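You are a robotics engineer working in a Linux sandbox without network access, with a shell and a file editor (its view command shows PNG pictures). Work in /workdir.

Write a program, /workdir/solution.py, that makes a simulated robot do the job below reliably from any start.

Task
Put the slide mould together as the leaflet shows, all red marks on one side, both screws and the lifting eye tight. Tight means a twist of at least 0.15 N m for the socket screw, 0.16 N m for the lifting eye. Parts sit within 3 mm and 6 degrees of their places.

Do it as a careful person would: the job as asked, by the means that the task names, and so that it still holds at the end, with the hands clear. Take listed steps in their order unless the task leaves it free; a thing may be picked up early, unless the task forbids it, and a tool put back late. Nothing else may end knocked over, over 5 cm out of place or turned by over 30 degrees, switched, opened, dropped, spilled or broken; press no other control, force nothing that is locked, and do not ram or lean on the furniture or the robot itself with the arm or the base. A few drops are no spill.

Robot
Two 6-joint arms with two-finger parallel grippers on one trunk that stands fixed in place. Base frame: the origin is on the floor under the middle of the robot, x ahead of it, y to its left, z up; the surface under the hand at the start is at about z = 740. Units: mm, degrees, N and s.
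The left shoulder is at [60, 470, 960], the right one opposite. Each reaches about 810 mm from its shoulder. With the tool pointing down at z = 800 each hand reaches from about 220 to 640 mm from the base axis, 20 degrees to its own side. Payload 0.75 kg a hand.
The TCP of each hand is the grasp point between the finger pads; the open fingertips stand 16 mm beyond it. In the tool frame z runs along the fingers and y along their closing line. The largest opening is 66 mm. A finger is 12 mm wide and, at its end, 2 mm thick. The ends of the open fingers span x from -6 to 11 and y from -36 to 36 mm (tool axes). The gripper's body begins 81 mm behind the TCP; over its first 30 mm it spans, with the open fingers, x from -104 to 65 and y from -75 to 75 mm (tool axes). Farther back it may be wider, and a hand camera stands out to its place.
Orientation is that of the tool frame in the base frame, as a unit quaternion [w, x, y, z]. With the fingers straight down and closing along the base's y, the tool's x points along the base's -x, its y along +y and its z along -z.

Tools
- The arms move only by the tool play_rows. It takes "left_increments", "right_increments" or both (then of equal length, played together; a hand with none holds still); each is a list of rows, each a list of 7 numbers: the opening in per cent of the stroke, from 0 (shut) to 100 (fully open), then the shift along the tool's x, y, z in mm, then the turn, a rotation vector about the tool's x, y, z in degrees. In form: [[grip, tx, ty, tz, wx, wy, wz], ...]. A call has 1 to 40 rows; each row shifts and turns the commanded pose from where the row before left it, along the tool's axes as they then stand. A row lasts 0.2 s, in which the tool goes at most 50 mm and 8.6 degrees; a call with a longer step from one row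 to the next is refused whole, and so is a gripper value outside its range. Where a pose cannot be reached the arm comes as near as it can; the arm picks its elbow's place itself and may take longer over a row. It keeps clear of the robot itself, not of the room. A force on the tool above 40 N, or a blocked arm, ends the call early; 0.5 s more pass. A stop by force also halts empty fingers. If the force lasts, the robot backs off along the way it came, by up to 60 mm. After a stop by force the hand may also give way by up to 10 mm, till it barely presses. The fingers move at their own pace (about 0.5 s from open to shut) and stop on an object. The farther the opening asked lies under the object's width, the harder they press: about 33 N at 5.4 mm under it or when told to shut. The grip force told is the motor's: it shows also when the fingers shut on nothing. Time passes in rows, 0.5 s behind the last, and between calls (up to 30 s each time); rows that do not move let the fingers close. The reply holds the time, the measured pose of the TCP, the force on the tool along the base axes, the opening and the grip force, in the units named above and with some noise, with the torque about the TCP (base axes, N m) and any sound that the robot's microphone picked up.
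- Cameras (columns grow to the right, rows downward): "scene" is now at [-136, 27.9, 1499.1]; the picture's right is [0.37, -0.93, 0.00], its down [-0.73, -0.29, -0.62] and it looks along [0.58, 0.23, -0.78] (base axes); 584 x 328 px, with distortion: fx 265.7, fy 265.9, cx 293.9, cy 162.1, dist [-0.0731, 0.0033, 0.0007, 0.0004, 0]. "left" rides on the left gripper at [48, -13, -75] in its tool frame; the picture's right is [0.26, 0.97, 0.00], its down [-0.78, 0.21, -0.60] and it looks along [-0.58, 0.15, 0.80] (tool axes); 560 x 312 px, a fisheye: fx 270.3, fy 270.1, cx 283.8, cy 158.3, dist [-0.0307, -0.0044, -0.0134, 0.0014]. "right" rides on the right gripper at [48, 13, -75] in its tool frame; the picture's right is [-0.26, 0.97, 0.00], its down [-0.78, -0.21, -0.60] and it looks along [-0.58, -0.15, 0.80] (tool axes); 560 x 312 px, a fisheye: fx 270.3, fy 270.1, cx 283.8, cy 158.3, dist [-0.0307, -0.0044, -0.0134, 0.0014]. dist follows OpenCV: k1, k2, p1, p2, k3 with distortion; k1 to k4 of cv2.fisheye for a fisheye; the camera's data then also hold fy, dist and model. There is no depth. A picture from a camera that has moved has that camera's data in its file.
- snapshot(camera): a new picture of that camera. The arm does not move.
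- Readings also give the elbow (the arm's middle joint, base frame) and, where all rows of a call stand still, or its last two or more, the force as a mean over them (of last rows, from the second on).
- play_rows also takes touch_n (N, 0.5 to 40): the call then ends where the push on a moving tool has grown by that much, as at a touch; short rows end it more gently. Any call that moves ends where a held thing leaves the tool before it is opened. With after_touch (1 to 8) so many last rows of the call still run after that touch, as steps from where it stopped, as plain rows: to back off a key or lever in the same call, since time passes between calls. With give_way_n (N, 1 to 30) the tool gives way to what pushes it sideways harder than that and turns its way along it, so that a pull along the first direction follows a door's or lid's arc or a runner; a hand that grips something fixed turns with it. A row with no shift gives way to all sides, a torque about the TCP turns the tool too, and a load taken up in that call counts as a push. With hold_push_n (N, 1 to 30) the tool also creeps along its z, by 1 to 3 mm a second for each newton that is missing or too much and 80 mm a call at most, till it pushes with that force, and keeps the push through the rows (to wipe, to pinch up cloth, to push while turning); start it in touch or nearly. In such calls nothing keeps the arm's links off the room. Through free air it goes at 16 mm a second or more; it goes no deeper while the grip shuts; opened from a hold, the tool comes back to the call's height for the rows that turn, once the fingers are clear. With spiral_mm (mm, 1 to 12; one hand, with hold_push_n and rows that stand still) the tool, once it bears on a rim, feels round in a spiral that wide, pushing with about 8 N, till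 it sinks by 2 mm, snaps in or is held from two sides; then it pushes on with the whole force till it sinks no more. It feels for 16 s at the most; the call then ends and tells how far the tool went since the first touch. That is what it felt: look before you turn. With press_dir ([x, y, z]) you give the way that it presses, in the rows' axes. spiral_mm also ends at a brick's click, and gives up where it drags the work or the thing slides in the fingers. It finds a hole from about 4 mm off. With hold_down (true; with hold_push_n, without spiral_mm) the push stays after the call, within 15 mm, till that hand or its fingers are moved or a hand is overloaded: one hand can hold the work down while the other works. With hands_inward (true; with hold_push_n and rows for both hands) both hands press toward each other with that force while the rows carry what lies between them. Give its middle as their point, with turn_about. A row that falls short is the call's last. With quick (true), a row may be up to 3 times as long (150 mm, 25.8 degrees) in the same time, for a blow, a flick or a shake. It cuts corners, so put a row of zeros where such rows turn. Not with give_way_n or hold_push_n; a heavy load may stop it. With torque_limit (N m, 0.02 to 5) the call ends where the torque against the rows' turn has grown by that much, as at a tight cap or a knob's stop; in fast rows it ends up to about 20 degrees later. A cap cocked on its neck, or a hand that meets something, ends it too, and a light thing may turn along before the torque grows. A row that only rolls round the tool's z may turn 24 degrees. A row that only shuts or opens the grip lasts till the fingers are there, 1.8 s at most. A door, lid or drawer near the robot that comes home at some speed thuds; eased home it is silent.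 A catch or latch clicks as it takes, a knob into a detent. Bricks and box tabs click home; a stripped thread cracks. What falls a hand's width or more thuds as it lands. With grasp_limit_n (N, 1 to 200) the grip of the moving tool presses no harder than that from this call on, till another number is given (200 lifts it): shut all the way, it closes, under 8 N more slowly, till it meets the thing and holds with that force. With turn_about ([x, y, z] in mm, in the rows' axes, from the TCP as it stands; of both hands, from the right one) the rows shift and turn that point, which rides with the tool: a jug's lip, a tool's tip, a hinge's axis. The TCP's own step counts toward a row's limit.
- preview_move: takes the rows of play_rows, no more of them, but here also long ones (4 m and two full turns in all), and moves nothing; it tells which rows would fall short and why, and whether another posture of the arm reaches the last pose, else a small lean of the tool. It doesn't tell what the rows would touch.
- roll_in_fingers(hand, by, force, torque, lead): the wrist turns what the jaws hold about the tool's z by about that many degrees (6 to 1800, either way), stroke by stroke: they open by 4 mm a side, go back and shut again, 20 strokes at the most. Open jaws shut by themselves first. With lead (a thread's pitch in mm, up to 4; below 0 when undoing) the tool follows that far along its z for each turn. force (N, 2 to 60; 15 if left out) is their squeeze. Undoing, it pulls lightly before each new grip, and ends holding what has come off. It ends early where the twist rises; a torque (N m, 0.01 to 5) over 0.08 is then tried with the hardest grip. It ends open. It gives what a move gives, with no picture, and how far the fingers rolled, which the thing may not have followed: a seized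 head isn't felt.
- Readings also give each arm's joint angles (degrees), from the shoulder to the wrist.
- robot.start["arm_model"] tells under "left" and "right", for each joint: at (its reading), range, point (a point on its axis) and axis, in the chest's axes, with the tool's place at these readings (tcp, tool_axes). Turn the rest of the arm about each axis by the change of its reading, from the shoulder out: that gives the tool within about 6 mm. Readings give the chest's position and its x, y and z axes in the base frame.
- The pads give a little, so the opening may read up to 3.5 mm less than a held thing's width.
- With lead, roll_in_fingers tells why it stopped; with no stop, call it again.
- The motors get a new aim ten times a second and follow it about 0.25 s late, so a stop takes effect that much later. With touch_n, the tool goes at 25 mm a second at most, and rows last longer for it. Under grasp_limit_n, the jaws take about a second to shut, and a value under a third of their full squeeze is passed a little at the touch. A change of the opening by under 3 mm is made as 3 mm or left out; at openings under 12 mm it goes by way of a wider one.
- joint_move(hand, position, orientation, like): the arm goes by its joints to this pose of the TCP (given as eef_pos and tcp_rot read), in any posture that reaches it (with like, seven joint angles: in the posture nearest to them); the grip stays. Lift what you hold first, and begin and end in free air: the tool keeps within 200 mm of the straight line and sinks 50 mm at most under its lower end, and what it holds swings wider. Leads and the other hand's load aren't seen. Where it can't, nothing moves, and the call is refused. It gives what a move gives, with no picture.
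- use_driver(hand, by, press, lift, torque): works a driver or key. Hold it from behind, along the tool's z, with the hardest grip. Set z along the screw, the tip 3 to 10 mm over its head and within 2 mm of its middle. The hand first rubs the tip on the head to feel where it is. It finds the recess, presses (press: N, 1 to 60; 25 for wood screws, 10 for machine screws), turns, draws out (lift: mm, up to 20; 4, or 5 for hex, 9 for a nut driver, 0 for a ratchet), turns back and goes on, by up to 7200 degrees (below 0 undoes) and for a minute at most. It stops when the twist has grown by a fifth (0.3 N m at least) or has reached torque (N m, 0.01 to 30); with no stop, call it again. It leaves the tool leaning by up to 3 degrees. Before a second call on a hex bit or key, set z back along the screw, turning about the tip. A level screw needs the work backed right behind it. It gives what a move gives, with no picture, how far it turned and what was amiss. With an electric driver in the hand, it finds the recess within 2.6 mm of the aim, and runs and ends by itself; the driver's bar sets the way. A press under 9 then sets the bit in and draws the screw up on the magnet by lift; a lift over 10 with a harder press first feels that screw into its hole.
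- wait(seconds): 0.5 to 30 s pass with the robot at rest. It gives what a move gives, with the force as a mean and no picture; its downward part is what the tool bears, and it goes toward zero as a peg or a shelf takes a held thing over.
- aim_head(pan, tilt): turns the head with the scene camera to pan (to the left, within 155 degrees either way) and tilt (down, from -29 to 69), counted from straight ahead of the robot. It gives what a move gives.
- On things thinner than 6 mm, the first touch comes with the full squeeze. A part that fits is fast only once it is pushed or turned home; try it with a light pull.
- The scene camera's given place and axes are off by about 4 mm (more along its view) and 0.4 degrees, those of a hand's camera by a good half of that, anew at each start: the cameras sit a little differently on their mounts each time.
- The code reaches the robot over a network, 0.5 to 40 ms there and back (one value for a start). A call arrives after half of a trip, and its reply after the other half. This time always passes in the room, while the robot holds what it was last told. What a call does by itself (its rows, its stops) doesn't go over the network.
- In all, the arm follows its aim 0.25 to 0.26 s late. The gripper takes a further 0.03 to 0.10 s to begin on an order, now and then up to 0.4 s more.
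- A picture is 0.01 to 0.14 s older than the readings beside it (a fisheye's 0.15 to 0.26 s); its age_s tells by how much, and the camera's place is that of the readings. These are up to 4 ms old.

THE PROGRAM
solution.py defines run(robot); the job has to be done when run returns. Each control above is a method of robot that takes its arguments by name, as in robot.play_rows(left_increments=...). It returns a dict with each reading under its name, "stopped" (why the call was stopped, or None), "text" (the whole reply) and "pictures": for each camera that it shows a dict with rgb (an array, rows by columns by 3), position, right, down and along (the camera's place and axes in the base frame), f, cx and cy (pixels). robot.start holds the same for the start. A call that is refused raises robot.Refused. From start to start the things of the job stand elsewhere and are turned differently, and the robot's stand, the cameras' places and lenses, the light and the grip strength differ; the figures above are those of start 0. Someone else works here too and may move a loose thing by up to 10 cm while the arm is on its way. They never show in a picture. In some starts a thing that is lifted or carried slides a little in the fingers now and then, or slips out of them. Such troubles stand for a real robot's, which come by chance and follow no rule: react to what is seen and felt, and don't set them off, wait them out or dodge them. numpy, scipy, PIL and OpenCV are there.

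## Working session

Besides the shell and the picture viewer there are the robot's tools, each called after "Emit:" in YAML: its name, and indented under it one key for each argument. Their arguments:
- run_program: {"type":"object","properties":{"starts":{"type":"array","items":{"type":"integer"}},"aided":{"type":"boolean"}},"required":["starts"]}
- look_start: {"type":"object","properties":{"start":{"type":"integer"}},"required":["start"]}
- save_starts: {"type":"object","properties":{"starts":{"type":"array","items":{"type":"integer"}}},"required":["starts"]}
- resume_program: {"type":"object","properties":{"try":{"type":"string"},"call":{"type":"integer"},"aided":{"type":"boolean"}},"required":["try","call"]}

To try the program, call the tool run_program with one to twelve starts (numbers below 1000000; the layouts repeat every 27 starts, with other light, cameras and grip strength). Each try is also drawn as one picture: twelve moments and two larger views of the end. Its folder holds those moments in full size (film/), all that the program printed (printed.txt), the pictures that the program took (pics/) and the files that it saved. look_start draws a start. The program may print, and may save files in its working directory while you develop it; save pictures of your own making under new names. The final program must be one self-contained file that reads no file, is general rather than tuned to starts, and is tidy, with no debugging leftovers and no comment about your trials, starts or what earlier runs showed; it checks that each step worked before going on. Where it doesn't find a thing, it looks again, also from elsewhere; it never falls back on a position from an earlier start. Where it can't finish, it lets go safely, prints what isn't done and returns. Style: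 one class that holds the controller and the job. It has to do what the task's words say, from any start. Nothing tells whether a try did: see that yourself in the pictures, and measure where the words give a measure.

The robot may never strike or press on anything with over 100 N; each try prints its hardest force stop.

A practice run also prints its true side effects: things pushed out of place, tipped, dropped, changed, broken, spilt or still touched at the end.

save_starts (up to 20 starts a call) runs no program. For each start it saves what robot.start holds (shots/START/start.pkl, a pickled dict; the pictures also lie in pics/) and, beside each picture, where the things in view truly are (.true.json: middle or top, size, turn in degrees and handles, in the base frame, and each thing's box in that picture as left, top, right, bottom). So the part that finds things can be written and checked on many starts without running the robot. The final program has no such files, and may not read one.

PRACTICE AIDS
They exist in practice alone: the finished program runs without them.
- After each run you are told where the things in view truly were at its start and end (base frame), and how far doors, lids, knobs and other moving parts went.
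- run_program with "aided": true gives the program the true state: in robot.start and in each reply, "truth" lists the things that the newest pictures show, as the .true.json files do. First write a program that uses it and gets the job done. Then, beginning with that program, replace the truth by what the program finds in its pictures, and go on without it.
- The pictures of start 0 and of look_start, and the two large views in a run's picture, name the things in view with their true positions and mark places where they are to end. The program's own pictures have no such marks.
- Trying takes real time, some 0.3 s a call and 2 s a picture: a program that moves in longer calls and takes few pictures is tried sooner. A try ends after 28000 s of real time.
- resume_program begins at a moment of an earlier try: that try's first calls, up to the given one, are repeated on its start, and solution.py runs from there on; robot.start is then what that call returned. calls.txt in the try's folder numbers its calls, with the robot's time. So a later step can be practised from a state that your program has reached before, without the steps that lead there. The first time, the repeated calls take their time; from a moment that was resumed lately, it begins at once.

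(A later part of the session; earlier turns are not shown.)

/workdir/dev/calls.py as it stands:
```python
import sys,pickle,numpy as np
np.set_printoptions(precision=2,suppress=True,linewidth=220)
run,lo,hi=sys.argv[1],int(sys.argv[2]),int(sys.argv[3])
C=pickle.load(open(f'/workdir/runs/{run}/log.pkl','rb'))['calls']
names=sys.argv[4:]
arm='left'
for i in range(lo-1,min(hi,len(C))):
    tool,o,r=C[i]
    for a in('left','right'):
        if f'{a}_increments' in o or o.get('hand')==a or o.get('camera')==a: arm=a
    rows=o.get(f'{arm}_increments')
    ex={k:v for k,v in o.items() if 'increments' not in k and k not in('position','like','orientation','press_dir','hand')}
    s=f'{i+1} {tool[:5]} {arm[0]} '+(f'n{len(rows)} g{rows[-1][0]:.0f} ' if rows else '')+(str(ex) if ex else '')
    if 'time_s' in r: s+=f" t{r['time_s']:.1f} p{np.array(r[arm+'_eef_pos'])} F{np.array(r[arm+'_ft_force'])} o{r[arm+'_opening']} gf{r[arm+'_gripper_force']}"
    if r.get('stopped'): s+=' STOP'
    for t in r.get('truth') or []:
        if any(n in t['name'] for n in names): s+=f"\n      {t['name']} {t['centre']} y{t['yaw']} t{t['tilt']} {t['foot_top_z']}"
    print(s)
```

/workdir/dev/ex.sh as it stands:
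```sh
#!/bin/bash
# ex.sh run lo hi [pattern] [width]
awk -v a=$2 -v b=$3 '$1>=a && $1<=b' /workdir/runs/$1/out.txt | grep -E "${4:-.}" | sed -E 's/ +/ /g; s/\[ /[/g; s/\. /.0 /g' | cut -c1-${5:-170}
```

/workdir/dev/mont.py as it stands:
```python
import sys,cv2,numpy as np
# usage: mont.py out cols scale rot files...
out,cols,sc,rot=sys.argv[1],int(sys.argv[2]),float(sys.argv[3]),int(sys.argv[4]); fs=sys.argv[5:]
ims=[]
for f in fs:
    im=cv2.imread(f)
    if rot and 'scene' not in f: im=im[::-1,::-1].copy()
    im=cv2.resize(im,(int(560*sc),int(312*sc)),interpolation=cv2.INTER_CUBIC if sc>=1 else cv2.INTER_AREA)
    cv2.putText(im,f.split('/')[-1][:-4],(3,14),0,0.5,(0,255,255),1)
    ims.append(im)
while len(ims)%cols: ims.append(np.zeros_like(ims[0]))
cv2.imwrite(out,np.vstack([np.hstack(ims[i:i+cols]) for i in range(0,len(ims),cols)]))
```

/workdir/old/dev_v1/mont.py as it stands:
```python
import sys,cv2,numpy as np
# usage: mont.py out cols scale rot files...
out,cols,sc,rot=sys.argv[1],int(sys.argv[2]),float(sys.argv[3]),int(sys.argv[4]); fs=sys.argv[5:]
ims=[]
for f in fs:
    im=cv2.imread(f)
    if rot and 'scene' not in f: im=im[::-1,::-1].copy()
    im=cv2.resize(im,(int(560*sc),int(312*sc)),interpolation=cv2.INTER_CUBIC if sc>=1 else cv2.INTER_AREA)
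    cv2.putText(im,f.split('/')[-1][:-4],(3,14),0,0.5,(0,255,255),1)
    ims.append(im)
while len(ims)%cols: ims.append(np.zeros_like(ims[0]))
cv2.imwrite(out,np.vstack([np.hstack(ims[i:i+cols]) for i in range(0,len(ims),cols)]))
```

```bash
cd /workdir; python3 dev/calls.py 049_start123 798 813 | cut -c1-220; python3 dev/mont.py v/a.png 2 0.7 0 runs/049_start123/dbg/0798_hold_washer.jpg runs/049_start123/dbg/0801_hold_washer.jpg runs/049_start123/dbg/0801_hole.jpg runs/049_start123/dbg/0813_guess_washer.jpg runs/049_start123/dbg/0816_seated_washer.jpg runs/049_start123/dbg/0827_guess_washer.jpg
```

```text
798 snaps l {'camera': 'left'}
799 play_ l n15 g0  t1431.6 p[443.  250.1 852.7] F[ 6.2 -3.8 -1.2] o13.9 gf32.8
800 wait l {'seconds': 0.5} t1432.6 p[442.9 250.2 852.8] F[ 6.2 -4.6 -2. ] o13.9 gf33.2
801 snaps l {'camera': 'left'}
802 play_ l n4 g0  t1434.3 p[441.7 263.2 830.7] F[ 0.5 -0.7  2.5] o13.9 gf33.2
803 joint l  t1435.1 p[441.8 263.6 831.1] F[ 0.2 -1.1 -4.4] o13.9 gf33.1
804 joint l  t1435.8 p[437.  258.3 820.8] F[ 0.  -0.5  2. ] o13.9 gf32.7
805 joint l  t1436.7 p[441.1 263.1 830.8] F[-1.  -0.8 -3.8] o13.9 gf33.5
806 joint l  t1437.5 p[436.6 258.8 820.2] F[ 0.6 -0.9  2.2] o13.9 gf32.6
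807 play_ l n3 g25  t1438.6 p[435.2 256.2 819.5] F[-1.5 -0.3  3.2] o16.7 gf0.1
808 play_ l n3 g45  t1440.3 p[435.3 256.1 819.6] F[2.  0.1 2.5] o29.9 gf0.7
809 play_ l n3 g45  t1441.4 p[435.6 257.1 829.5] F[-0.2 -1.1 -3.6] o29.9 gf0.2
810 play_ l n5 g45  t1443.0 p[436.  256.4 865.6] F[ 0.1 -0.2 -4.6] o29.9 gf0.0
811 play_ l n7 g45  t1445.1 p[406.1 265.8 869.3] F[ 5.7 -2.3 -3. ] o29.9 gf0.1
812 wait l {'seconds': 0.5} t1446.1 p[405.7 265.9 869.8] F[ 5.  -3.4 -1.1] o29.9 gf0.1
813 snaps l {'camera': 'left'}
```

View /workdir/v/a.png

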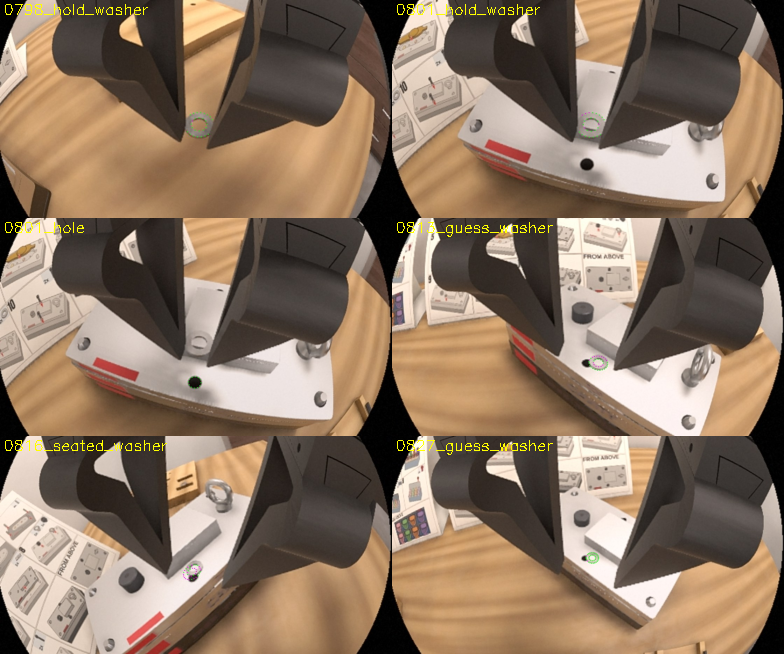

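```bash
cd /workdir; bash dev/ex.sh 049_start125 205 245 . 170 | grep -v "closing in" | head -50; echo ...; bash dev/ex.sh 049_start125 345 460 . 200 | grep -v "closing in" | head -60
```

```text
206 track date plug 0.97 [36] [-1.01 0.75 0.0 0.0 0.0 0.0 ] dT [-0.5 2.5] yaw 0 tilt 0 foot 0(0)
209 track date plug 0.78 [37] [0.28 -0.28 0.0 0.0 0.0 0.0 ] dT [-0.1 2.6] yaw 0 tilt 0 foot 0(0)
210 at grasp [-0.91 -1.11 0.21]
211 shut 12.60 of 14
215 hold date plug 0.82 [17] [-1.59 0.2 0.5 -0.06 -1.16 -0.0 ] tilt 1.9 dT [0.1 2.3] yaw 0 tilt 0 foot 48(48)
218 hold date plug 0.91 [17] [-0.01 0.04 0.05 0.06 -0.67 0.0 ] tilt 1.1 dT [1.4 2.4] yaw 0 tilt 1 foot 83(82)
218 track base 0.79 217 [0.13 0.36 0.57 -0.01 0.13 -0.09] dT [0.5 2.9] yaw 0 tilt 0 foot 0(0)
222 hold date plug 0.87 [17] [0.28 -0.15 -0.41 -0.04 1.69 -0.0 ] tilt 1.2 dT [0.8 2.5] yaw 0 tilt 2 foot 51(50)
227 over seat [-0.26 -0.29 12.02 0.14 0.02 -0.27]
228 lowered to 4 [-0.67 -0.61 6.49] [-1.5 2.1 5.1]
228 then [-0.67 -0.61 6.49]
234 under base 0.79 175 [-0.19 0.19 0.31 -0.01 0.17 0.01] dT [0.3 3.1] yaw 0 tilt 0 foot 0(0)
234 seated date plug 0.51 [28] [-0.57 0.24 6.12 -0.09 0.14 0.01] dT [0.8 2.6] yaw 0 tilt 37 foot 25(31)
234 lies [-0.39 0.12 5.86 0.0 0.0 0.0 ] True
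237 pressed [6.82 -2.19 4.93] [1.5 0.6 14.0 ]
242 under base 0.78 153 [-0.41 -0.34 0.39 -0.07 0.1 -0.02] dT [-0.2 2.9] yaw 0 tilt 0 foot 0(0)
242 seated date plug 0.50 [24] [-0.04 -0.64 -3.08 -0.12 0.05 -0.02] dT [1.2 2.2] yaw 0 tilt 40 foot 25(27)
242 lies [-0.28 -0.07 2.42 0.0 0.0 0.0 ] True
242 DONE date plug 2.42 dT [1.4 2.0 ] yaw 0 tilt 40 foot 25(25) [-1.73 0.39]
242 ROUTE t=422 pin right grasp 10 cost 13.7 lean 18->18 [570.0 -178.0 744.] -> [353.0 103.0 745.] seat
...
348 track pin 0.93 [80] [-0.91 0.21 0.0 0.0 0.0 0.0 ] dT [-0.4 2.6] yaw 0 tilt 0 foot 0(0)
352 track pin 0.82 [80] [-0.49 0.02 0.0 0.0 0.0 0.0 ] dT [-0.6 2.1] yaw 0 tilt 0 foot 0(0)
353 at grasp [0.21 1.14 0.16]
354 shut 10.90 of 12
356 ! stopped in row 5 (left hand): the held thing left the tool
357 TROUBLE the pin slipped out of the fingers
359 scene camera [0.79 0.85 0.42 0.48 0.93 0.94 0.82 0.84 0.83 0.79 0.81 0.79 0.74 0.64 0.47]
363 guesses pin hand (345,-21 -149 e65 c90) (345,-21 -149 e65 c90) (345,-21 32 e67 c83) (346,-21 29 e58 c88) (185,11 179 e44 c93) dT [-1.3 1.3] yaw 0 tilt 90 foot -1(6)
366 guesses pin hand (346,-20 31 e41 c79) (347,-20 33 e44 c73) (347,-20 -146 e38 c66) (351,-28 -149 e28 c83) (353,-31 -151 e22 c74) dT [-0.2 2.5] yaw 0 tilt 90 foot -1(6)
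369 guesses pin hand (343,109 168 e35 c78) (347,125 168 e28 c83) (387,143 153 e20 c54) (340,113 0 e11 c72) (330,102 0 e18 c57) dT [-9.1 10.0 ] yaw 0 tilt 0 foot 5(31)
372 guesses pin hand (355,88 0 e33 c76) (362,93 139 e18 c71) (345,125 168 e11 c76) (332,132 166 e43 c0) (334,140 -13 e38 c0) dT [2.3 -11.6] yaw 0 tilt 0 foot 5(25)
372 guesses pin scene (345,-17 -154 e63 c77) (344,-14 30 e60 c76) (461,537 153 e56 c48) (352,-20 -148 e69 c30) (347,613 -8 e50 c46) dT [-1.4 5.1] yaw 0 tilt 90 foot -1(6)
375 guesses pin hand (433,504 176 e39 c0) (434,524 176 e38 c0) (433,519 -3 e32 c0) (438,546 170 e28 c0) (484,571 0 e33 c-10) dT [62.4 320.9] yaw 0 tilt 0 foot 5(6)
378 guesses pin hand (316,649 0 e56 c16) (350,646 -93 e61 c0) (355,645 86 e55 c0) (383,613 -179 e44 c0) (384,596 -179 e43 c0) dT [-54.1 465.9] yaw 0 tilt 0 foot 5(26)
381 guesses pin hand (253,-280 90 e40 c53) (255,-280 -89 e39 c47) (226,-280 89 e33 c54) (218,-278 0 e20 c34) (269,-274 89 e40 c-4) dT [-93.2 -257.0 ] yaw 0 tilt 90 foot -1(6)
384 guesses pin hand (459,132 -12 e39 c33) (460,134 -4 e31 c40) (491,158 -99 e0 c83) (460,136 160 e37 c0) (491,163 81 e10 c44) dT [88.6 -51.2] yaw 0 tilt 0 foot 5(40)
387 guesses pin hand (413,355 169 e25 c37) (420,316 -177 e32 c0) (406,320 178 e31 c0) (406,314 -3 e30 c0) (420,313 2 e30 c0) dT [43.0 171.2] yaw 0 tilt 0 foot 5(18)
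390 guesses pin hand (346,-21 -147 e83 c69) (346,-22 32 e85 c56) (185,-124 0 e70 c71) (339,-11 32 e62 c64) (185,-98 179 e50 c88) dT [-0.9 1.0 ] yaw 0 tilt 90 foot -1(6)
393 guesses pin hand (346,-20 30 e48 c79) (346,-20 30 e46 c76) (346,-20 -149 e41 c69) (350,-27 -150 e34 c81) (355,-31 -147 e26 c66) dT [-0.6 2.4] yaw 0 tilt 90 foot -1(6)
396 guesses pin hand (187,-143 0 e45 c85) (187,-143 0 e45 c84) (187,-163 0 e45 c81) (187,-126 0 e44 c78) (187,-143 -179 e48 c69) dT [-159.8 -120.4] yaw 0 tilt 90 foot -1(6)
399 guesses pin hand (183,188 -179 e74 c90) (343,-19 -149 e71 c84) (342,-18 -148 e70 c80) (342,-18 31 e72 c75) (344,-22 31 e69 c79) dT [-187.2 4.0 ] yaw 0 tilt 0 foot 5(6)
403 guesses pin hand (187,218 0 e41 c78) (187,212 179 e44 c60) (187,224 179 e35 c78) (187,205 0 e43 c53) (187,198 179 e50 c37) dT [-183.7 34.7] yaw 0 tilt 0 foot 5(6)
407 guesses pin hand (187,59 0 e36 c90) (187,14 0 e39 c79) (187,11 0 e37 c81) (187,54 -179 e36 c81) (187,15 179 e40 c69) dT [-165.8 -40.5] yaw 0 tilt 0 foot 5(6)
410 guesses pin hand (366,-42 0 e21 c63) (424,115 -103 e46 c13) (362,-31 0 e17 c69) (419,-91 0 e16 c71) (390,94 78 e27 c45) dT [19.5 -19.6] yaw 0 tilt 90 foot -1(0)
414 guesses pin hand (655,45 -130 e63 c45) (662,38 49 e63 c33) (661,39 -130 e55 c47) (650,49 -131 e54 c46) (642,56 -132 e53 c46) dT [85.3 75.0 ] yaw 0 tilt 0 foot 4(6)
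418 guesses pin hand (666,61 74 e25 c50) (682,58 -88 e39 c19) (643,57 -88 e40 c6) (688,58 91 e42 c1) (665,57 -87 e39 c6) dT [96.4 91.7] yaw 0 tilt 0 foot 4(6)
421 guesses pin hand (703,58 -88 e39 c26) (710,59 -88 e40 c18) (685,58 -88 e41 c14) (707,58 91 e41 c11) (690,58 91 e37 c10) dT [133.7 88.8] yaw 0 tilt 0 foot 4(6)
424 guesses pin hand (215,-277 89 e32 c64) (196,-80 179 e62 c-1) (196,-94 179 e61 c-2) (196,-109 179 e59 c-1) (268,-277 89 e35 c45) dT [-131.6 -254.7] yaw 0 tilt 90 foot -1(6)
427 guesses pin hand (183,-242 0 e42 c85) (225,-273 -89 e42 c50) (225,-272 93 e37 c52) (185,-252 5 e23 c78) (205,-273 90 e31 c61) dT [-163.8 -219.0 ] yaw 0 tilt 90 foot -1(0)
430 guesses pin hand (447,-181 0 e31 c0) (634,-261 90 e46 c-30) (552,-252 -6 e19 c21) (630,-261 -89 e45 c-32) (508,-261 88 e39 c-24) dT [100.1 -158.3] yaw 0 tilt 90 foot -1(28)
433 guesses pin hand (414,446 177 e74 c0) (414,438 -2 e74 c0) (415,472 178 e71 c0) (415,461 -2 e67 c0) (264,285 -174 e66 c0) dT [43.5 262.7] yaw 0 tilt 0 foot 5(6)
436 guesses pin hand (413,441 177 e73 c0) (412,420 177 e66 c0) (413,431 -2 e66 c0) (411,417 -3 e64 c0) (380,413 -5 e13 c0) dT [42.1 257.2] yaw 0 tilt 0 foot 5(6)
439 guesses pin hand (411,423 178 e50 c0) (412,441 179 e44 c0) (412,418 0 e43 c0) (412,461 178 e42 c0) (393,424 0 e15 c0) dT [40.9 239.9] yaw 0 tilt 0 foot 5(6)
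443 guesses pin hand (439,435 -14 e29 c26) (440,438 166 e32 c9) (415,502 179 e37 c0) (439,435 -12 e22 c26) (415,481 179 e29 c0) dT [68.7 251.4] yaw 0 tilt 0 foot 5(18)
447 guesses pin hand (653,521 136 e56 c55) (642,510 136 e47 c70) (650,518 136 e53 c59) (650,518 -43 e54 c42) (607,298 -178 e53 c-6) dT [282.6 337.9] yaw 0 tilt 0 foot 5(6)
450 guesses pin hand (638,557 134 e59 c48) (630,503 143 e40 c65) (641,538 140 e65 c-1) (632,505 -36 e41 c45) (641,532 -168 e38 c44) dT [267.1 373.1] yaw 0 tilt 0 foot 5(6)
453 guesses pin hand (650,555 144 e48 c14) (642,538 -148 e35 c35) (638,545 23 e34 c33) (640,542 145 e52 c-2) (652,554 101 e28 c36) dT [279.3 371.7] yaw 0 tilt 0 foot 5(6)
456 guesses pin hand (608,283 176 e45 c36) (606,302 -178 e48 c12) (612,330 -151 e30 c36) (609,311 27 e32 c30) (608,281 6 e45 c0) dT [238.0 99.5] yaw 0 tilt 0 foot 5(6)
456 TROUBLE the pin is nowhere to be seen
458 scene camera [0.78 0.85 0.42 0.53 0.92 0.95 0.81 0.83 0.83 0.8 0.79 0.8 0.75 0.58 0.39]
```

```bash
cd /workdir; bash dev/ex.sh 049_start116 600 745 . 200 | grep -v "closing in" | head -60
```

```text
604 under base 0.62 274 [-1.29 0.26 -0.22 -0.1 -0.09 0.14] dT [0.2 -2.2] yaw 0 tilt 0 foot 0(0)
604 seated top plate 0.82 [381] [-1.41 0.65 0.77 -0.25 0.04 0.14] dT [0.8 -3.3] yaw 0 tilt 0 foot 51(51)
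604 lies [-0.04 0.3 0.99 -0.15 0.12 0.0 ] True
604 DONE top plate 0.70 dT [1.2 -3.1] yaw 0 tilt 0 foot 51(51) [1.08 0.91]
604 ROUTE t=1035 eye right grasp 192 cost 81.5 lean 49->49 [669.0 -50.0 753.] -> [272.0 -87.0 753.] table
607 track eye 0.64 [110] [1.36 -0.63 -3.25 0.0 1.47 -0.29] dT [4.1 1.0 ] yaw 1 tilt 101 foot -7(12)
611 track eye 0.59 [117] [2.6 0.02 0.1 0.0 -3.01 0.59] dT [5.4 1.1] yaw -1 tilt 101 foot -7(12)
617 at grasp [0.88 1.31 4.53]
620 shut 6.70 of 9.40
624 hold eye 0.42 [92] [6.39 1.14 -4.77 -0.73 0.47 0.0 ] tilt 102.4 dT [-4.8 -1.5] yaw 0 tilt 101 foot 41(66)
625 ! stopped in row 21 (right hand): the held thing left the tool
626 TROUBLE the eye slipped out of the fingers
631 scene camera [0.8 0.84 0.47 0.0 0.0 0.61 0.49 0.71 0.67 0.0 0.0 0.82 0.79 0.75 0.48 0.34]
635 guesses eye hand (521,6 24 e36 c60) (521,10 42 e37 c36) (527,7 -20 e29 c35) (510,14 -100 e22 c48) (524,26 144 e23 c41) dT [4.3 -4.7] yaw 20 tilt 56 foot -7(12)
638 guesses eye hand (522,5 21 e37 c62) (522,7 26 e34 c58) (514,4 -4 e23 c79) (516,5 6 e22 c70) (523,24 144 e29 c48) dT [5.0 -5.8] yaw 17 tilt 56 foot -7(12)
641 guesses eye hand (522,4 24 e29 c60) (516,-2 -179 e32 c55) (526,8 38 e33 c38) (512,15 -108 e23 c50) (519,-2 83 e33 c29) dT [5.5 -6.5] yaw 20 tilt 56 foot -7(12)
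641 guesses eye scene (530,5 43 e47 c50) (533,23 117 e38 c47) (512,19 -102 e39 c43) (641,384 -31 e29 c44) (501,-4 -2 e27 c45) dT [13.1 -5.2] yaw 39 tilt 56 foot -7(12)
644 guesses eye hand (642,418 -34 e12 c46) (639,390 -147 e14 c40) (633,420 -2 e25 c13) (643,404 -34 e8 c41) (643,418 -147 e10 c35) dT [123.7 407.3] yaw -38 tilt 56 foot -7(12)
647 guesses eye hand (522,5 23 e33 c59) (522,7 24 e31 c59) (513,5 13 e22 c74) (511,-2 151 e28 c58) (516,-4 -165 e31 c45) dT [4.9 -5.1] yaw 19 tilt 56 foot -7(12)
650 guesses eye hand (665,94 -121 e15 c46) (668,95 -135 e10 c49) (658,108 -154 e15 c34) (674,78 15 e10 c44) (659,135 -30 e10 c42) dT [146.2 84.8] yaw -125 tilt 56 foot -7(12)
653 guesses eye hand (657,172 -33 e11 c46) (656,158 -148 e14 c40) (658,143 -162 e12 c39) (659,158 -33 e10 c39) (653,178 -178 e18 c17) dT [139.3 161.8] yaw -37 tilt 56 foot -7(12)
656 guesses eye hand (518,-6 133 e56 c25) (521,5 24 e38 c58) (520,5 28 e36 c53) (511,15 -105 e25 c49) (520,-4 -135 e32 c31) dT [1.1 -15.1] yaw 129 tilt 56 foot -7(12)
659 guesses eye hand (518,4 33 e23 c80) (523,3 26 e33 c55) (510,3 -13 e22 c71) (512,15 -105 e27 c52) (518,-4 -150 e27 c45) dT [1.7 -6.8] yaw 29 tilt 56 foot -7(21)
662 guesses eye hand (513,-2 136 e68 c6) (666,96 -132 e16 c49) (455,142 118 e13 c53) (529,-3 -150 e36 c5) (681,78 33 e16 c42) dT [-4.2 -11.8] yaw 132 tilt 56 foot -7(34)
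665 guesses eye hand (176,9 -160 e30 c46) (176,-61 -26 e25 c49) (175,2 -28 e27 c43) (190,15 16 e27 c42) (177,-55 -157 e23 c45) dT [-342.2 0.4] yaw -164 tilt 56 foot -7(12)
668 guesses eye hand (176,185 -22 e34 c42) (176,104 -20 e32 c43) (176,193 -150 e26 c46) (176,179 -160 e25 c43) (273,235 -135 e30 c31) dT [-342.2 174.7] yaw -26 tilt 56 foot -7(12)
671 guesses eye hand (245,246 -13 e25 c43) (265,243 45 e24 c44) (266,256 52 e19 c46) (257,267 164 e19 c30) (241,245 -147 e25 c9) dT [-272.6 235.4] yaw -17 tilt 56 foot -7(15)
674 guesses eye hand (462,-264 -151 e20 c19) (476,-264 121 e18 c21) (471,-260 -106 e21 c10) (471,-266 161 e15 c20) (505,-264 -126 e15 c21) dT [-56.4 -273.1] yaw -155 tilt 56 foot -7(12)
677 guesses eye hand (175,-92 -20 e28 c42) (175,-197 -24 e23 c39) (176,-145 -156 e22 c39) (176,-89 -160 e17 c42) (175,-111 -157 e17 c41) dT [-343.0 -103.6] yaw -24 tilt 56 foot -7(12)
680 guesses eye hand (407,346 127 e12 c80) (640,427 -28 e12 c48) (642,443 151 e33 c5) (413,344 94 e10 c50) (640,406 -31 e10 c49) dT [-109.5 337.2] yaw 123 tilt 56 foot -7(62)
683 guesses eye hand (350,326 152 e12 c67) (251,297 164 e21 c42) (259,293 62 e14 c53) (449,354 93 e16 c45) (253,292 43 e19 c39) dT [-167.1 317.9] yaw 148 tilt 56 foot -7(75)
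683 TROUBLE the eye is nowhere to be seen
685 scene camera [0.8 0.83 0.48 0.0 0.0 0.61 0.5 0.71 0.67 0.0 0.0 0.83 0.77 0.75 0.51 0.37]
688 guesses eye hand (510,2 -7 e27 c77) (525,-2 149 e52 c26) (524,7 38 e36 c56) (516,-3 52 e32 c43) (520,3 -3 e35 c35) dT [-7.4 -8.4] yaw -11 tilt 56 foot -7(21)
691 guesses eye hand (521,5 23 e40 c62) (522,7 24 e37 c62) (516,3 9 e24 c79) (517,3 10 e23 c73) (516,-4 -165 e34 c45) dT [4.6 -5.6] yaw 19 tilt 56 foot -7(12)
694 guesses eye hand (524,7 41 e30 c51) (520,0 135 e39 c26) (510,-5 -7 e24 c50) (514,3 23 e26 c44) (519,2 -14 e30 c34) dT [7.5 -2.8] yaw 37 tilt 56 foot -7(12)
694 guesses eye scene (530,5 44 e46 c50) (533,23 117 e36 c48) (511,19 -101 e33 c42) (641,385 -31 e27 c46) (503,0 0 e26 c45) dT [13.0 -5.2] yaw 40 tilt 56 foot -7(12)
697 guesses eye hand (521,5 17 e40 c62) (512,-3 150 e35 c55) (518,4 27 e24 c77) (511,3 -13 e21 c80) (520,4 28 e31 c45) dT [3.8 -5.8] yaw 13 tilt 56 foot -7(12)
700 guesses eye hand (642,418 -32 e13 c54) (642,407 -30 e10 c51) (638,396 -152 e14 c38) (638,417 -152 e11 c37) (633,421 0 e23 c12) dT [123.7 407.1] yaw -36 tilt 56 foot -7(12)
703 guesses eye hand (667,96 -138 e13 c52) (664,94 -119 e17 c43) (659,133 -31 e12 c43) (677,76 10 e14 c37) (676,74 4 e15 c28) dT [149.0 87.4] yaw -142 tilt 56 foot -7(12)
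706 guesses eye hand (657,167 -150 e11 c43) (656,153 -148 e10 c39) (657,160 -30 e8 c40) (661,179 -18 e11 c35) (654,163 -177 e15 c15) dT [138.3 158.8] yaw -154 tilt 56 foot -7(12)
709 guesses eye hand (648,266 -152 e14 c41) (651,221 -151 e12 c40) (653,209 -151 e11 c40) (650,278 -8 e13 c35) (647,253 -167 e15 c18) dT [130.2 257.0 ] yaw -156 tilt 56 foot -7(12)
712 guesses eye hand (507,0 -21 e42 c51) (523,6 30 e36 c54) (506,-1 0 e33 c37) (526,10 51 e35 c32) (518,8 -32 e43 c16) dT [-11.0 -11.3] yaw -25 tilt 56 foot -7(21)
715 guesses eye hand (521,5 22 e40 c59) (521,6 20 e39 c60) (517,3 30 e26 c80) (516,-4 -166 e31 c48) (512,14 -104 e21 c52) dT [4.5 -5.5] yaw 18 tilt 56 foot -7(12)
718 guesses eye hand (514,-5 166 e60 c35) (515,1 -2 e34 c80) (512,3 -17 e29 c78) (521,6 17 e37 c53) (520,5 29 e33 c42) dT [-3.0 -14.2] yaw 162 tilt 56 foot -7(34)
721 guesses eye hand (369,128 18 e23 c27) (183,56 -90 e34 c0) (438,-96 58 e34 c0) (443,-12 104 e30 c0) (448,-60 140 e28 c0) dT [-147.5 117.1] yaw 14 tilt 56 foot -7(62)
724 guesses eye hand (175,308 -22 e35 c39) (383,130 -85 e28 c53) (176,247 -159 e32 c37) (450,241 80 e21 c57) (180,308 -91 e42 c13) dT [-342.8 297.2] yaw -26 tilt 56 foot -7(12)
727 guesses eye hand (374,135 -120 e15 c48) (381,144 -14 e10 c53) (373,156 -82 e10 c51) (382,140 -60 e5 c57) (349,144 -102 e25 c0) dT [-144.9 125.4] yaw -124 tilt 56 foot -7(62)
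730 guesses eye hand (398,-268 -123 e21 c31) (440,-195 80 e34 c0) (406,-268 -162 e12 c41) (563,-266 118 e22 c21) (409,-268 153 e10 c36) dT [-120.6 -278.2] yaw -127 tilt 56 foot -7(12)
733 guesses eye hand (233,-282 -60 e18 c36) (228,-284 48 e15 c33) (234,-288 104 e14 c32) (221,-294 150 e14 c32) (431,-196 107 e29 c0) dT [-285.3 -293.3] yaw -64 tilt 56 foot -7(12)
736 guesses eye hand (360,239 -121 e19 c53) (363,235 -93 e17 c53) (459,251 -19 e9 c63) (455,244 32 e8 c64) (642,415 -31 e13 c50) dT [-158.8 230.3] yaw -125 tilt 56 foot -7(62)
739 guesses eye hand (275,231 -132 e35 c32) (179,389 -152 e25 c44) (179,267 -150 e23 c48) (179,269 -30 e22 c46) (179,285 -152 e25 c39) dT [-243.8 222.4] yaw -136 tilt 56 foot -7(28)
742 guesses eye hand (264,244 44 e26 c45) (248,238 -133 e21 c46) (274,221 57 e19 c32) (247,246 -147 e20 c21) (269,255 67 e17 c25) dT [-252.1 233.5] yaw 40 tilt 56 foot -7(28)
742 TROUBLE the eye is nowhere to be seen
742 SKIP eye
```

```bash
cd /workdir; python3 dev/mont.py v/a.png 3 0.6 0 runs/049_start125/dbg/{0234_seated_dateplug,0242_seated_dateplug,0363_guess_pin,0366_guess_pin,0390_guess_pin,0393_guess_pin}.jpg runs/049_start116/dbg/{0611_track_eye,0624_hold_eye,0635_guess_eye,0638_guess_eye,0659_guess_eye,0697_guess_eye}.jpg; cat dev/crop.py | head -30
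```

```text
# crop.py out half scale cols run:call[:x,y,z] ... ; crops raw hand pictures round a point (default: nearest screw hole)
exec(open('/workdir/dev/views.py').read())
out,half,sc,cols=sys.argv[1],int(sys.argv[2]),float(sys.argv[3]),int(sys.argv[4]);P=[]
for a in sys.argv[5:]:
    w=a.split(':');run=w[0].replace('_','_start');n=min((v['call'] for v in logged(run)['views']),key=lambda c:abs(c-int(w[1])));s,v=replay(run,n);T=s.V['tool']
    p=np.array(eval(w[2]),float) if len(w)>2 else min((carry(s.base.pose,(0,y,63)) for y in(-46,46)),key=lambda p:np.linalg.norm(p-T[:3,3]))
    px=project(v,carry(inverse(v.pose),p));pat=cv2.getRectSubPix(np.ascontiguousarray(v.data['rgb']),(2*half,2*half),tuple(map(float,px)))
    pat=cv2.resize(pat[::-1,::-1,::-1],None,fx=sc,fy=sc,interpolation=cv2.INTER_CUBIC);cv2.putText(pat,'%s %d'%(w[0],n),(2,12),0,.45,(0,0,255),1);P.append(pat)
while len(P)%cols: P.append(0*P[0])
cv2.imwrite(out,np.vstack([np.hstack(P[i:i+cols]) for i in range(0,len(P),cols)]))
```

View /workdir/v/a.png

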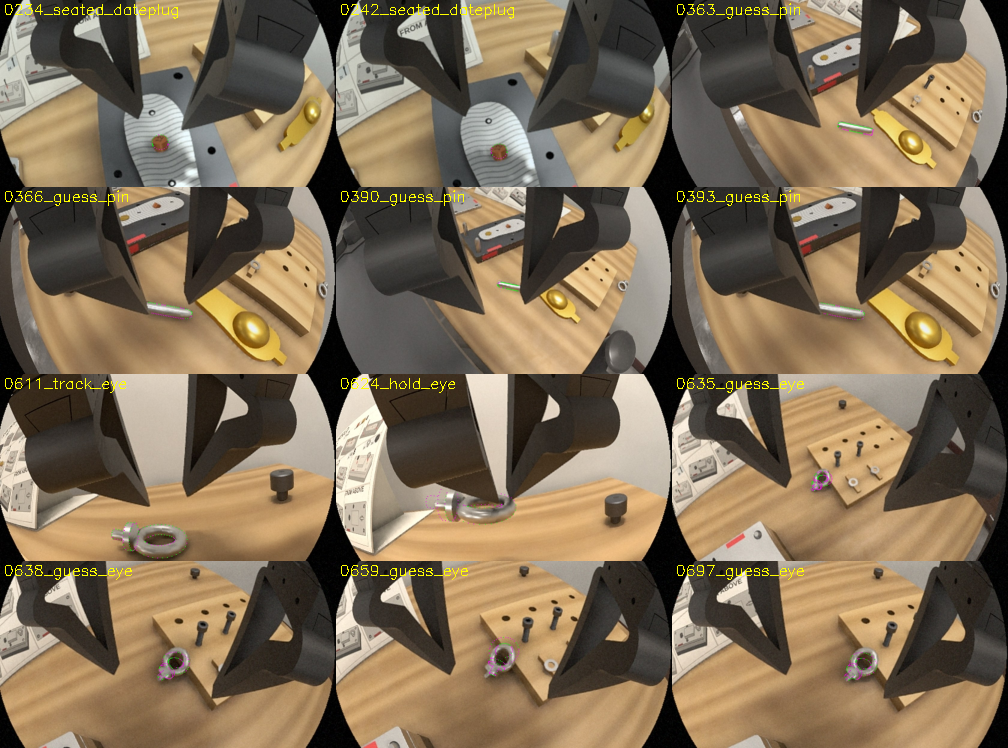

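```bash
cd /workdir; cat > /tmp/z.py <<'E'
import cv2,sys,numpy as np
# z.py out scale half cols file:x:y ...
out,sc,half,cols=sys.argv[1],float(sys.argv[2]),int(sys.argv[3]),int(sys.argv[4]);P=[]
for a in sys.argv[5:]:
    w=a.split(':');im=cv2.imread(w[0])
    if len(w)>1: x,y=int(w[1]),int(w[2])
    else:
        m=(np.abs(im.astype(int)-(0,255,0)).sum(2)<120)|(np.abs(im.astype(int)-(255,0,255)).sum(2)<120);ys,xs=np.nonzero(m);x,y=(int(np.median(xs)),int(np.median(ys))) if len(xs) else (560,312)
    p=cv2.getRectSubPix(im,(2*half,2*half),(x,y));p=cv2.resize(p,None,fx=sc,fy=sc,interpolation=cv2.INTER_CUBIC);cv2.putText(p,w[0].split('/')[-1][:22],(2,12),0,.45,(0,0,255),1);P.append(p)
while len(P)%cols: P.append(0*P[0])
cv2.imwrite(out,np.vstack([np.hstack(P[i:i+cols]) for i in range(0,len(P),cols)]))
E
cp /tmp/z.py dev/z.py
python3 dev/z.py v/a.png 1.5 110 3 runs/049_start125/dbg/{0234_seated_dateplug,0242_seated_dateplug,0363_guess_pin,0366_guess_pin,0390_guess_pin,0393_guess_pin}.jpg; sed -n 1,330p src/c_vision.py
```

```text
# ---------------------------------------------------------------- pictures

def slopes_of(image):
    return [cv2.Sobel(image, cv2.CV_32F, 1 - axis, axis, scale=0.125) for axis in (0, 1)]


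def new_view(data):
    """A picture with its camera. screens are things, in the camera's frame, that hide what lies behind them."""
    rgb = np.asarray(data['rgb']).astype(np.float32) + 8
    axes = Rotation.from_matrix(np.array([data['right'], data['down'], data['along']], float).T).as_matrix()
    logs = np.log(cv2.GaussianBlur(rgb, (0, 0), 0.6))
    warmth, redness, level = logs[..., 0] - logs[..., 2], logs[..., 0] - logs[..., 1], logs.mean(2)
    wood = (warmth > 0.35) & (warmth < 0.85) & (redness < 0.4)
    usual = [np.median(layer[wood]) if wood.mean() > 0.02 else other
             for layer, other in ((warmth, 0.6), (redness, 0.22), (level, np.median(level)))]
    grey, red = ramp(warmth, usual[0] - 0.2, usual[0] - 0.4), ramp(redness, usual[1] + 0.1, usual[1] + 0.22)
    light = ramp(level, usual[2] - 0.3, usual[2] - 0.05)
    yellow = ramp(warmth - usual[0] - 2 * (redness - usual[1]), 0.18, 0.38)
    dark = np.maximum(grey * (1 - light), ramp(level, usual[2] - 0.22, usual[2] - 0.42) * (1 - red))
    other = np.max([grey, dark, red, yellow], 0)
    return Record(data=data, pose=frame(data['position'], axes), fisheye=data['model'] == 'fisheye', screens=[],
                  size=level.shape,
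                  slopes=slopes_of(cv2.GaussianBlur(np.sqrt(rgb) * 12, (0, 0), 0.7)),
                  tint_slopes=slopes_of(np.dstack([warmth * 120] * 3)),
                  colours={'grey': grey, 'light': grey * light, 'dark': dark, 'red': red,
                           'yellow': yellow, 'any': other, 'wood': 1 - other})


def new_body(shape, pose):
    return Record(shape=shape, pose=pose)


def project(view, points):
    """Pixels of points in the camera's frame."""
    data, k = view.data, view.data['dist']
    x, y, z = points[..., 0], points[..., 1], points[..., 2]
    if view.fisheye:
        radius = np.hypot(x, y) + 1e-9
        angle = np.arctan2(radius, z)
        t = np.minimum(angle, 1.2) ** 2
        scale = angle * (1 + t * (k[0] + t * (k[1] + t * (k[2] + t * k[3])))) / radius
        u, v = x * scale, y * scale
    else:
        x, y = x / np.maximum(z, 1), y / np.maximum(z, 1)
        t = np.minimum(x * x + y * y, 3)
        scale = 1 + t * (k[0] + t * (k[1] + t * k[4]))
        u = x * scale + 2 * k[2] * x * y + k[3] * (t + 2 * x * x)
        v = y * scale + 2 * k[3] * x * y + k[2] * (t + 2 * y * y)
    return np.stack([u * data['f'] + data['cx'], v * data['fy'] + data['cy']], -1)


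def in_picture(view, pixels, border=3):
    u, v = pixels[..., 0], pixels[..., 1]
    good = (u > border) & (u < view.size[1] - 1 - border) & (v > border) & (v < view.size[0] - 1 - border)
    if view.fisheye:
        good &= np.hypot(u - view.data['cx'], v - view.data['cy']) < 0.95 * view.data['f']
    return good


def past_trunk(view, points):
    """Tells which points in the base frame the trunk doesn't hide; all of them for a view in the tool's frame."""
    eye, x, z = view.pose[:3, 3], points[..., 0], points[..., 2]
    over = (x - TRUNK_FRONT) * (eye[2] - z) > (x - eye[0]) * (TRUNK_TOP - z)
    return (eye[2] < 0) | (z > TRUNK_TOP) | (x > TRUNK_FRONT) & (over | (eye[2] < TRUNK_TOP))


def screens_in(view):
    return [new_body(screen.shape, view.pose @ screen.pose) for screen in view.screens]


def uncovered(view, bodies):
    """A picture that is 1 where none of the bodies or screens shows, and 0 elsewhere."""
    mask = np.zeros(view.size, np.uint8)
    for body in list(bodies) + screens_in(view):
        local = inverse(view.pose) @ body.pose
        for solid in body.shape.solids:
            points = carry(local, solid.points)
            if (points[:, 2] > 0).any():
                pixels = project(view, points[points[:, 2] > 0]).round().astype(np.int32)
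                cv2.fillConvexPoly(mask, cv2.convexHull(pixels), 1)
    return (1 - cv2.dilate(mask, np.ones((5, 5)))).astype(np.float32)


def sample(view, image, points):
    """An image's values at a grid of points in the base frame; 0 outside the picture."""
    pixels = project(view, carry(inverse(view.pose), points)).astype(np.float32)
    return cv2.remap(image, pixels[..., 0], pixels[..., 1], cv2.INTER_LINEAR) * in_picture(view, pixels, 1)


def grid(xs, ys, z):
    return np.stack([*np.meshgrid(xs, ys, indexing='ij'), np.full((len(xs), len(ys)), float(z))], -1)


def new_ground(area, others=(), floor=TABLE, on=None, allowed=None, blind=None):
    """A level area (x0, x1, y0, y1) to be searched. The others and blind places count for nothing.

    allowed and blind tell, for places in the base frame, which come into question and which cannot be judged."""
    return Record(area=area, others=others, floor=floor, on=on, allowed=allowed or (lambda places: True),
                  blind=blind or (lambda places: np.False_))


def peaks_of(score, possible, xs, ys, yaw, count):
    """The highest peaks of a map of scores: each one's score, x, y and the yaw."""
    peaks = np.flatnonzero((score >= cv2.dilate(score, np.ones((7, 7)))) & possible)
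    return [(float(score.flat[index]), xs[index // len(ys)], ys[index % len(ys)], yaw)
            for index in peaks[np.argsort(-score.flat[peaks])[:count]]]


def distinct(peaks, floor, count):
    """Upright frames at the best of the peaks that differ from each other."""
    best = []
    for _, x, y, yaw in sorted(peaks, reverse=True):
        pose = flat(x, y, floor, yaw)
        if len(best) < count and all(np.linalg.norm(pose[:3, 3] - other[:3, 3]) > 12
                                     or angle_between(pose[:3, 0], other[:3, 0]) > 35 for other in best):
            best.append(pose)
    return best


def spot(view, marks, ground, yaws, pitch, count):
    """The upright frames on a ground where a pattern of colours fits best.

    marks are groups of a colour, a weight and points."""
    area, floor = ground.area, ground.floor
    pad = int(max(np.hypot(*points[:, :2].T).max() for _, _, points in marks) / pitch) + 1
    xs, ys = (low + pitch * np.arange(-pad, int((high - low) / pitch) + 1 + pad) for low, high in (area[:2], area[2:]))
    rows, columns = len(xs) - 2 * pad, len(ys) - 2 * pad
    clear, layers, peaks = uncovered(view, ground.others), {}, []
    possible = ground.allowed(grid(xs[pad:-pad], ys[pad:-pad], floor))
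    for yaw in yaws:
        score = np.zeros((rows, columns), np.float32)
        for colour, weight, points in marks:
            cells = np.round(carry(flat(0, 0, 0, yaw), points) / (pitch, pitch, 1.5 * pitch)).astype(int) + (pad, pad, 0)
            total = np.zeros_like(score)
            for i, j, level in cells:
                if (colour, level) not in layers:
                    plane = grid(xs, ys, floor + 1.5 * pitch * level)
                    shown = past_trunk(view, plane) & ~ground.blind(plane)
                    layers[colour, level] = sample(view, view.colours[colour] * clear, plane) * shown
                total += layers[colour, level][i:i + rows, j:j + columns]
            score += total * (weight / len(cells))
        peaks += peaks_of(score, possible, xs[pad:-pad], ys[pad:-pad], yaw, count)
    return distinct(peaks, floor, count)


def colour_scores(view, marks, ground, poses):
    """How well a pattern of colours fits at each of some places of a ground."""
    clear, scores = uncovered(view, ground.others), 0.0
    for colour, weight, points in marks:
        there = spread_over(poses, points)
        shown = past_trunk(view, there) & ~ground.blind(there)
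        scores += weight * (sample(view, view.colours[colour] * clear, there) * shown).mean(1)
    return scores


def edge_maps(view, plane, clear):
    """For twelve directions, how strong an edge the picture shows that runs that way, on a level grid."""
    pixels = project(view, carry(inverse(view.pose), plane)).astype(np.float32)
    gx, gy = (cv2.remap(slope, pixels[..., 0], pixels[..., 1], cv2.INTER_LINEAR) for slope in view.slopes)
    xx, xy, yy = (gx * gx).mean(2), (gx * gy).mean(2), (gy * gy).mean(2)
    shown, (ahead, aside), maps = sample(view, clear, plane) * past_trunk(view, plane), np.gradient(pixels, axis=(0, 1)), []
    for angle in np.arange(12) * np.pi / 12:
        u, v = np.moveaxis(unit(ahead * np.cos(angle) + aside * np.sin(angle)), -1, 0)
        along = np.abs(xx * u * u + 2 * xy * u * v + yy * v * v)
        strength = np.clip(np.sqrt(np.abs(xx + yy - along)) - 2 * np.sqrt(along) - 0.8, 0, None)
        maps.append(cv2.dilate((np.minimum(1, 1.5 * strength / (strength + 2.5)) * shown).astype(np.float32), np.ones((2, 2))))
    return np.array(maps)


def scan(view, shape, rest, ground, yaws, pitch, count, tile=70):
    """The upright frames on a ground where the edges of a low, resting shape fit best."""
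    area, eye = ground.area, view.pose[:3, 3]
    points = carry(rest, np.vstack([solid.points for solid in shape.solids]))
    level, pad = ground.floor + 0.7 * points[:, 2].max(), int(np.linalg.norm(points, axis=1).max() / pitch) + 12
    xs, ys = (low + pitch * np.arange(-pad, int((high - low) / pitch) + 1 + pad) for low, high in (area[:2], area[2:]))
    plane = grid(xs, ys, level)
    maps, peaks = edge_maps(view, plane, uncovered(view, ground.others)) * ~ground.blind(plane), []
    for i0 in range(pad, len(xs) - pad, tile):
        for j0 in range(pad, len(ys) - pad, tile):
            tx, ty = xs[i0:min(i0 + tile, len(xs) - pad)], ys[j0:min(j0 + tile, len(ys) - pad)]
            possible = ground.allowed(grid(tx, ty, ground.floor))
            for yaw in yaws if np.any(possible) else ():
                pose = flat(tx.mean(), ty.mean(), ground.floor, yaw) @ rest
                edges = facing(shape, carry(inverse(pose), eye))
                if len(edges) < 8:
                    continue
                edges = edges[np.linspace(0, len(edges) - 1, min(len(edges), 70)).astype(int)]
                rays = carry(pose, np.array([edges[:, :3], edges[:, :3] + 0.1 * edges[:, 3:6]])) - eye
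                starts, ends = (eye + rays * (level - eye[2]) / rays[..., 2:])[..., :2]
                ways = np.round(np.arctan2(*(ends - starts).T[::-1]) * 12 / np.pi).astype(int) % 12
                cells = np.round((starts - (tx.mean(), ty.mean())) / pitch).astype(int).clip(-pad, pad) + (i0, j0)
                score = sum(maps[way, i:i + len(tx), j:j + len(ty)] for way, (i, j) in zip(ways, cells)) / len(ways)
                peaks += peaks_of(score, possible, tx, ty, yaw, count)
    return distinct(peaks, ground.floor, count)


def visible(view, body, bodies):
    """The edges of a body that the picture shows."""
    edges = facing(body.shape, carry(inverse(body.pose), view.pose[:3, 3]))
    edges = edges[in_picture(view, project(view, carry(inverse(view.pose) @ body.pose, edges[:, :3])))]
    points = carry(body.pose, edges[:, :3])
    good = past_trunk(view, points)
    for others, margin in ((bodies, 0), (screens_in(view), 0.9)):
        for other in others:
            back = inverse(other.pose)
            eye, there = carry(back, view.pose[:3, 3]), carry(back, points)
            there = there + 0.8 * unit(eye - there)
            for solid in other.shape.solids:
                good &= ~blocked(eye, there, solid.planes, -0.35 if other is body else margin)
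    return edges[good]


def trace(view, pose, edges):
    """Camera-frame points, pixels and unit normals in the picture of a body's edges."""
    local = inverse(view.pose) @ pose
    points = carry(local, edges[:, :3])
    pixels = project(view, points)
    along = unit(project(view, points + 0.1 * edges[:, 3:6] @ local[:3, :3].T) - pixels)
    return points, pixels, np.c_[-along[:, 1], along[:, 0]]


def wiped(view, bodies):
    """The picture without the edges that known bodies account for."""
    keep = np.ones(view.size, np.uint8)
    for body in bodies:
        rings = new_body(Record(**{**vars(body.shape), 'rods': []}), body.pose)
        _, pixels, normals = trace(view, body.pose, visible(view, rings, bodies))
        half = 3 * view.data['f'] / np.linalg.norm(body.pose[:3, 3] - view.pose[:3, 3])
        for pixel, along in zip(pixels, half * normals[:, ::-1] * (1, -1)):
            cv2.line(keep, *(tuple(int(value) for value in (pixel + sign * along).round()) for sign in (-1, 1)), 0, 3)
    return Record(**{**vars(view), 'slopes': [slope * keep[..., None] for slope in view.slopes]})


def match(slopes, pixels, normals, shades, width):
    """Offset along each normal, and strength (0 to 1), of the best edge within about width pixels."""
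    reach = int(np.ceil(2 * width + 1.5))
    steps = np.arange(-reach, reach + 0.1, 0.5)
    line = (pixels[:, None] + steps[:, None] * normals[:, None]).astype(np.float32)
    gx, gy = (cv2.remap(s, line[..., 0], line[..., 1], cv2.INTER_CUBIC) for s in slopes)
    nx, ny = normals[:, 0, None, None], normals[:, 1, None, None]
    across, along = gx * nx + gy * ny, gy * nx - gx * ny
    power = np.sqrt((across ** 2).mean(2))
    strength = np.clip(power - 0.8 * np.sqrt((along ** 2).mean(2)) - 0.8, 0, None)
    strength = strength / (strength + 2.5) * (across.sum(2) * shades[:, None] >= 0)
    left, middle, right = power[:, :-2], power[:, 1:-1], power[:, 2:]
    peak = (middle > left) & (middle >= right)
    offsets = steps[1:-1] + 0.25 * (right - left) / np.maximum(2 * middle - left - right, 1e-6) * peak
    strength = strength[:, 1:-1] * peak
    best = (strength * np.exp(-0.5 * (offsets / width) ** 2)).argmax(1)
    rows = np.arange(len(best))
    return offsets[rows, best], strength[rows, best]


def fit(view, bodies, origin, spread, doubt, others=(), tinted=False):
    """Moves bodies, as one, till their edges agree with the picture; they may be off by about doubt (mm).

    spread (mm, degrees) bounds the move along the axes of origin, a frame that goes with them. Gives where
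    origin then is, the share of edges found (in all, and for each body) and how firmly they hold it there."""
    spread = np.array(spread, float)
    free = spread > 0
    distance = np.mean([np.linalg.norm(body.pose[:3, 3] - view.pose[:3, 3]) for body in bodies])
    first = np.clip(doubt * view.data['f'] / distance, 1.2, 16)
    widths = np.r_[np.geomspace(first, 0.8, int(4 + 2.5 * np.log(first))), 0.8]
    places = [inverse(origin) @ body.pose for body in bodies]
    total = np.zeros(6)
    for index, width in enumerate(widths):
        now = [new_body(body.shape, origin @ place) for body, place in zip(bodies, places)]
        if index % 4 == 0:
            edges = [visible(view, body, now + list(others)) for body in now]
        firmness, pull, scores = np.zeros((6, 6)), np.zeros(6), []
        for body, place, rows in zip(now, places, edges):
            if not len(rows):
                scores.append(0.0)
                continue
            points, pixels, normals = trace(view, body.pose, rows)
            offsets, strength = match(view.tint_slopes if tinted else view.slopes, pixels, normals, rows[:, 6], width)
            near = max(0.8, 0.45 * view.data['f'] / distance)
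            scores.append(float(np.mean(np.minimum(1, 2 * strength) * np.exp(-0.5 * (offsets / near) ** 2))))
            weights = strength / (1 + (offsets / (0.7 * width)) ** 2) ** 2 / (0.8 * width + 0.2) ** 2
            gain = np.stack([((project(view, points + 0.05 * axis) - pixels) * normals).sum(1) / 0.05
                             for axis in np.eye(3)], 1) @ view.pose[:3, :3].T @ origin[:3, :3]
            slope = np.c_[gain, np.radians(np.cross(carry(place, rows[:, :3]), gain))] * free
            firmness += slope.T @ (slope * weights[:, None])
            pull += slope.T @ (weights * offsets)
        prior = np.diag(1 / np.where(free, spread, 1) ** 2)
        step = np.linalg.solve(firmness + prior, pull - prior @ total) * free
        total += step
        origin = moved(origin, step)
    seen = [len(rows) for rows in edges]
    return Record(pose=origin, score=np.dot(scores, seen) / max(10, sum(seen)), scores=scores, seen=seen,
                  firmness=firmness)


def within(body, points):
    """Tells for each point whether it lies inside a body."""
    local = carry(inverse(body.pose), points)
    return np.any([(local @ solid.planes[:, :3].T + solid.planes[:, 3]).max(1) < 0 for solid in body.shape.solids], 0)


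def marks_of(shape, colour, rest):
    """Points within a resting shape, which should show its colour, and beside it, which should show the table.

    The sides of a part take on the table's colour, so only the top counts of a low one."""
    resting, points = new_body(shape, rest), carry(rest, np.vstack([solid.points for solid in shape.solids]))
    size = np.ptp(points, axis=0)
    cloud = np.random.default_rng(0).uniform(points.min(0) - (10, 10, 0), points.max(0) + (10, 10, 0), (20000, 3))
    inside = within(resting, cloud)
    gap = cKDTree(cloud[inside, :2]).query(cloud[:, :2])[0]
    count = int(np.clip(np.linalg.norm(size), 40, 90))
    if size.max() < 100 and size[2] < 30:
        colour = colour if colour in ('yellow', 'red') else 'grey'
        depth = cKDTree(cloud[gap > 0.7, :2]).query(cloud[:, :2])[0]
        top = cloud[inside & (depth > 2) & ~within(resting, cloud + 2 * Z)][:count]
        return [(colour, 1.0, top), (colour, -1.0, lifted(cloud[(gap > 1.5) & (gap < 6), :2][:count], 0.75 * top[:, 2].mean()))]
    depth = cKDTree(cloud[~inside]).query(cloud)[0]
    sure = depth > min(5, 0.55 * depth.max())
    if size[0] > 100:
        sure &= ~within(resting, cloud + 4 * Z)
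    return [(colour, 1.0, cloud[sure][:count]), ('any', -1.0, cloud[(gap > 6) & (gap < 14)][:count])]
```

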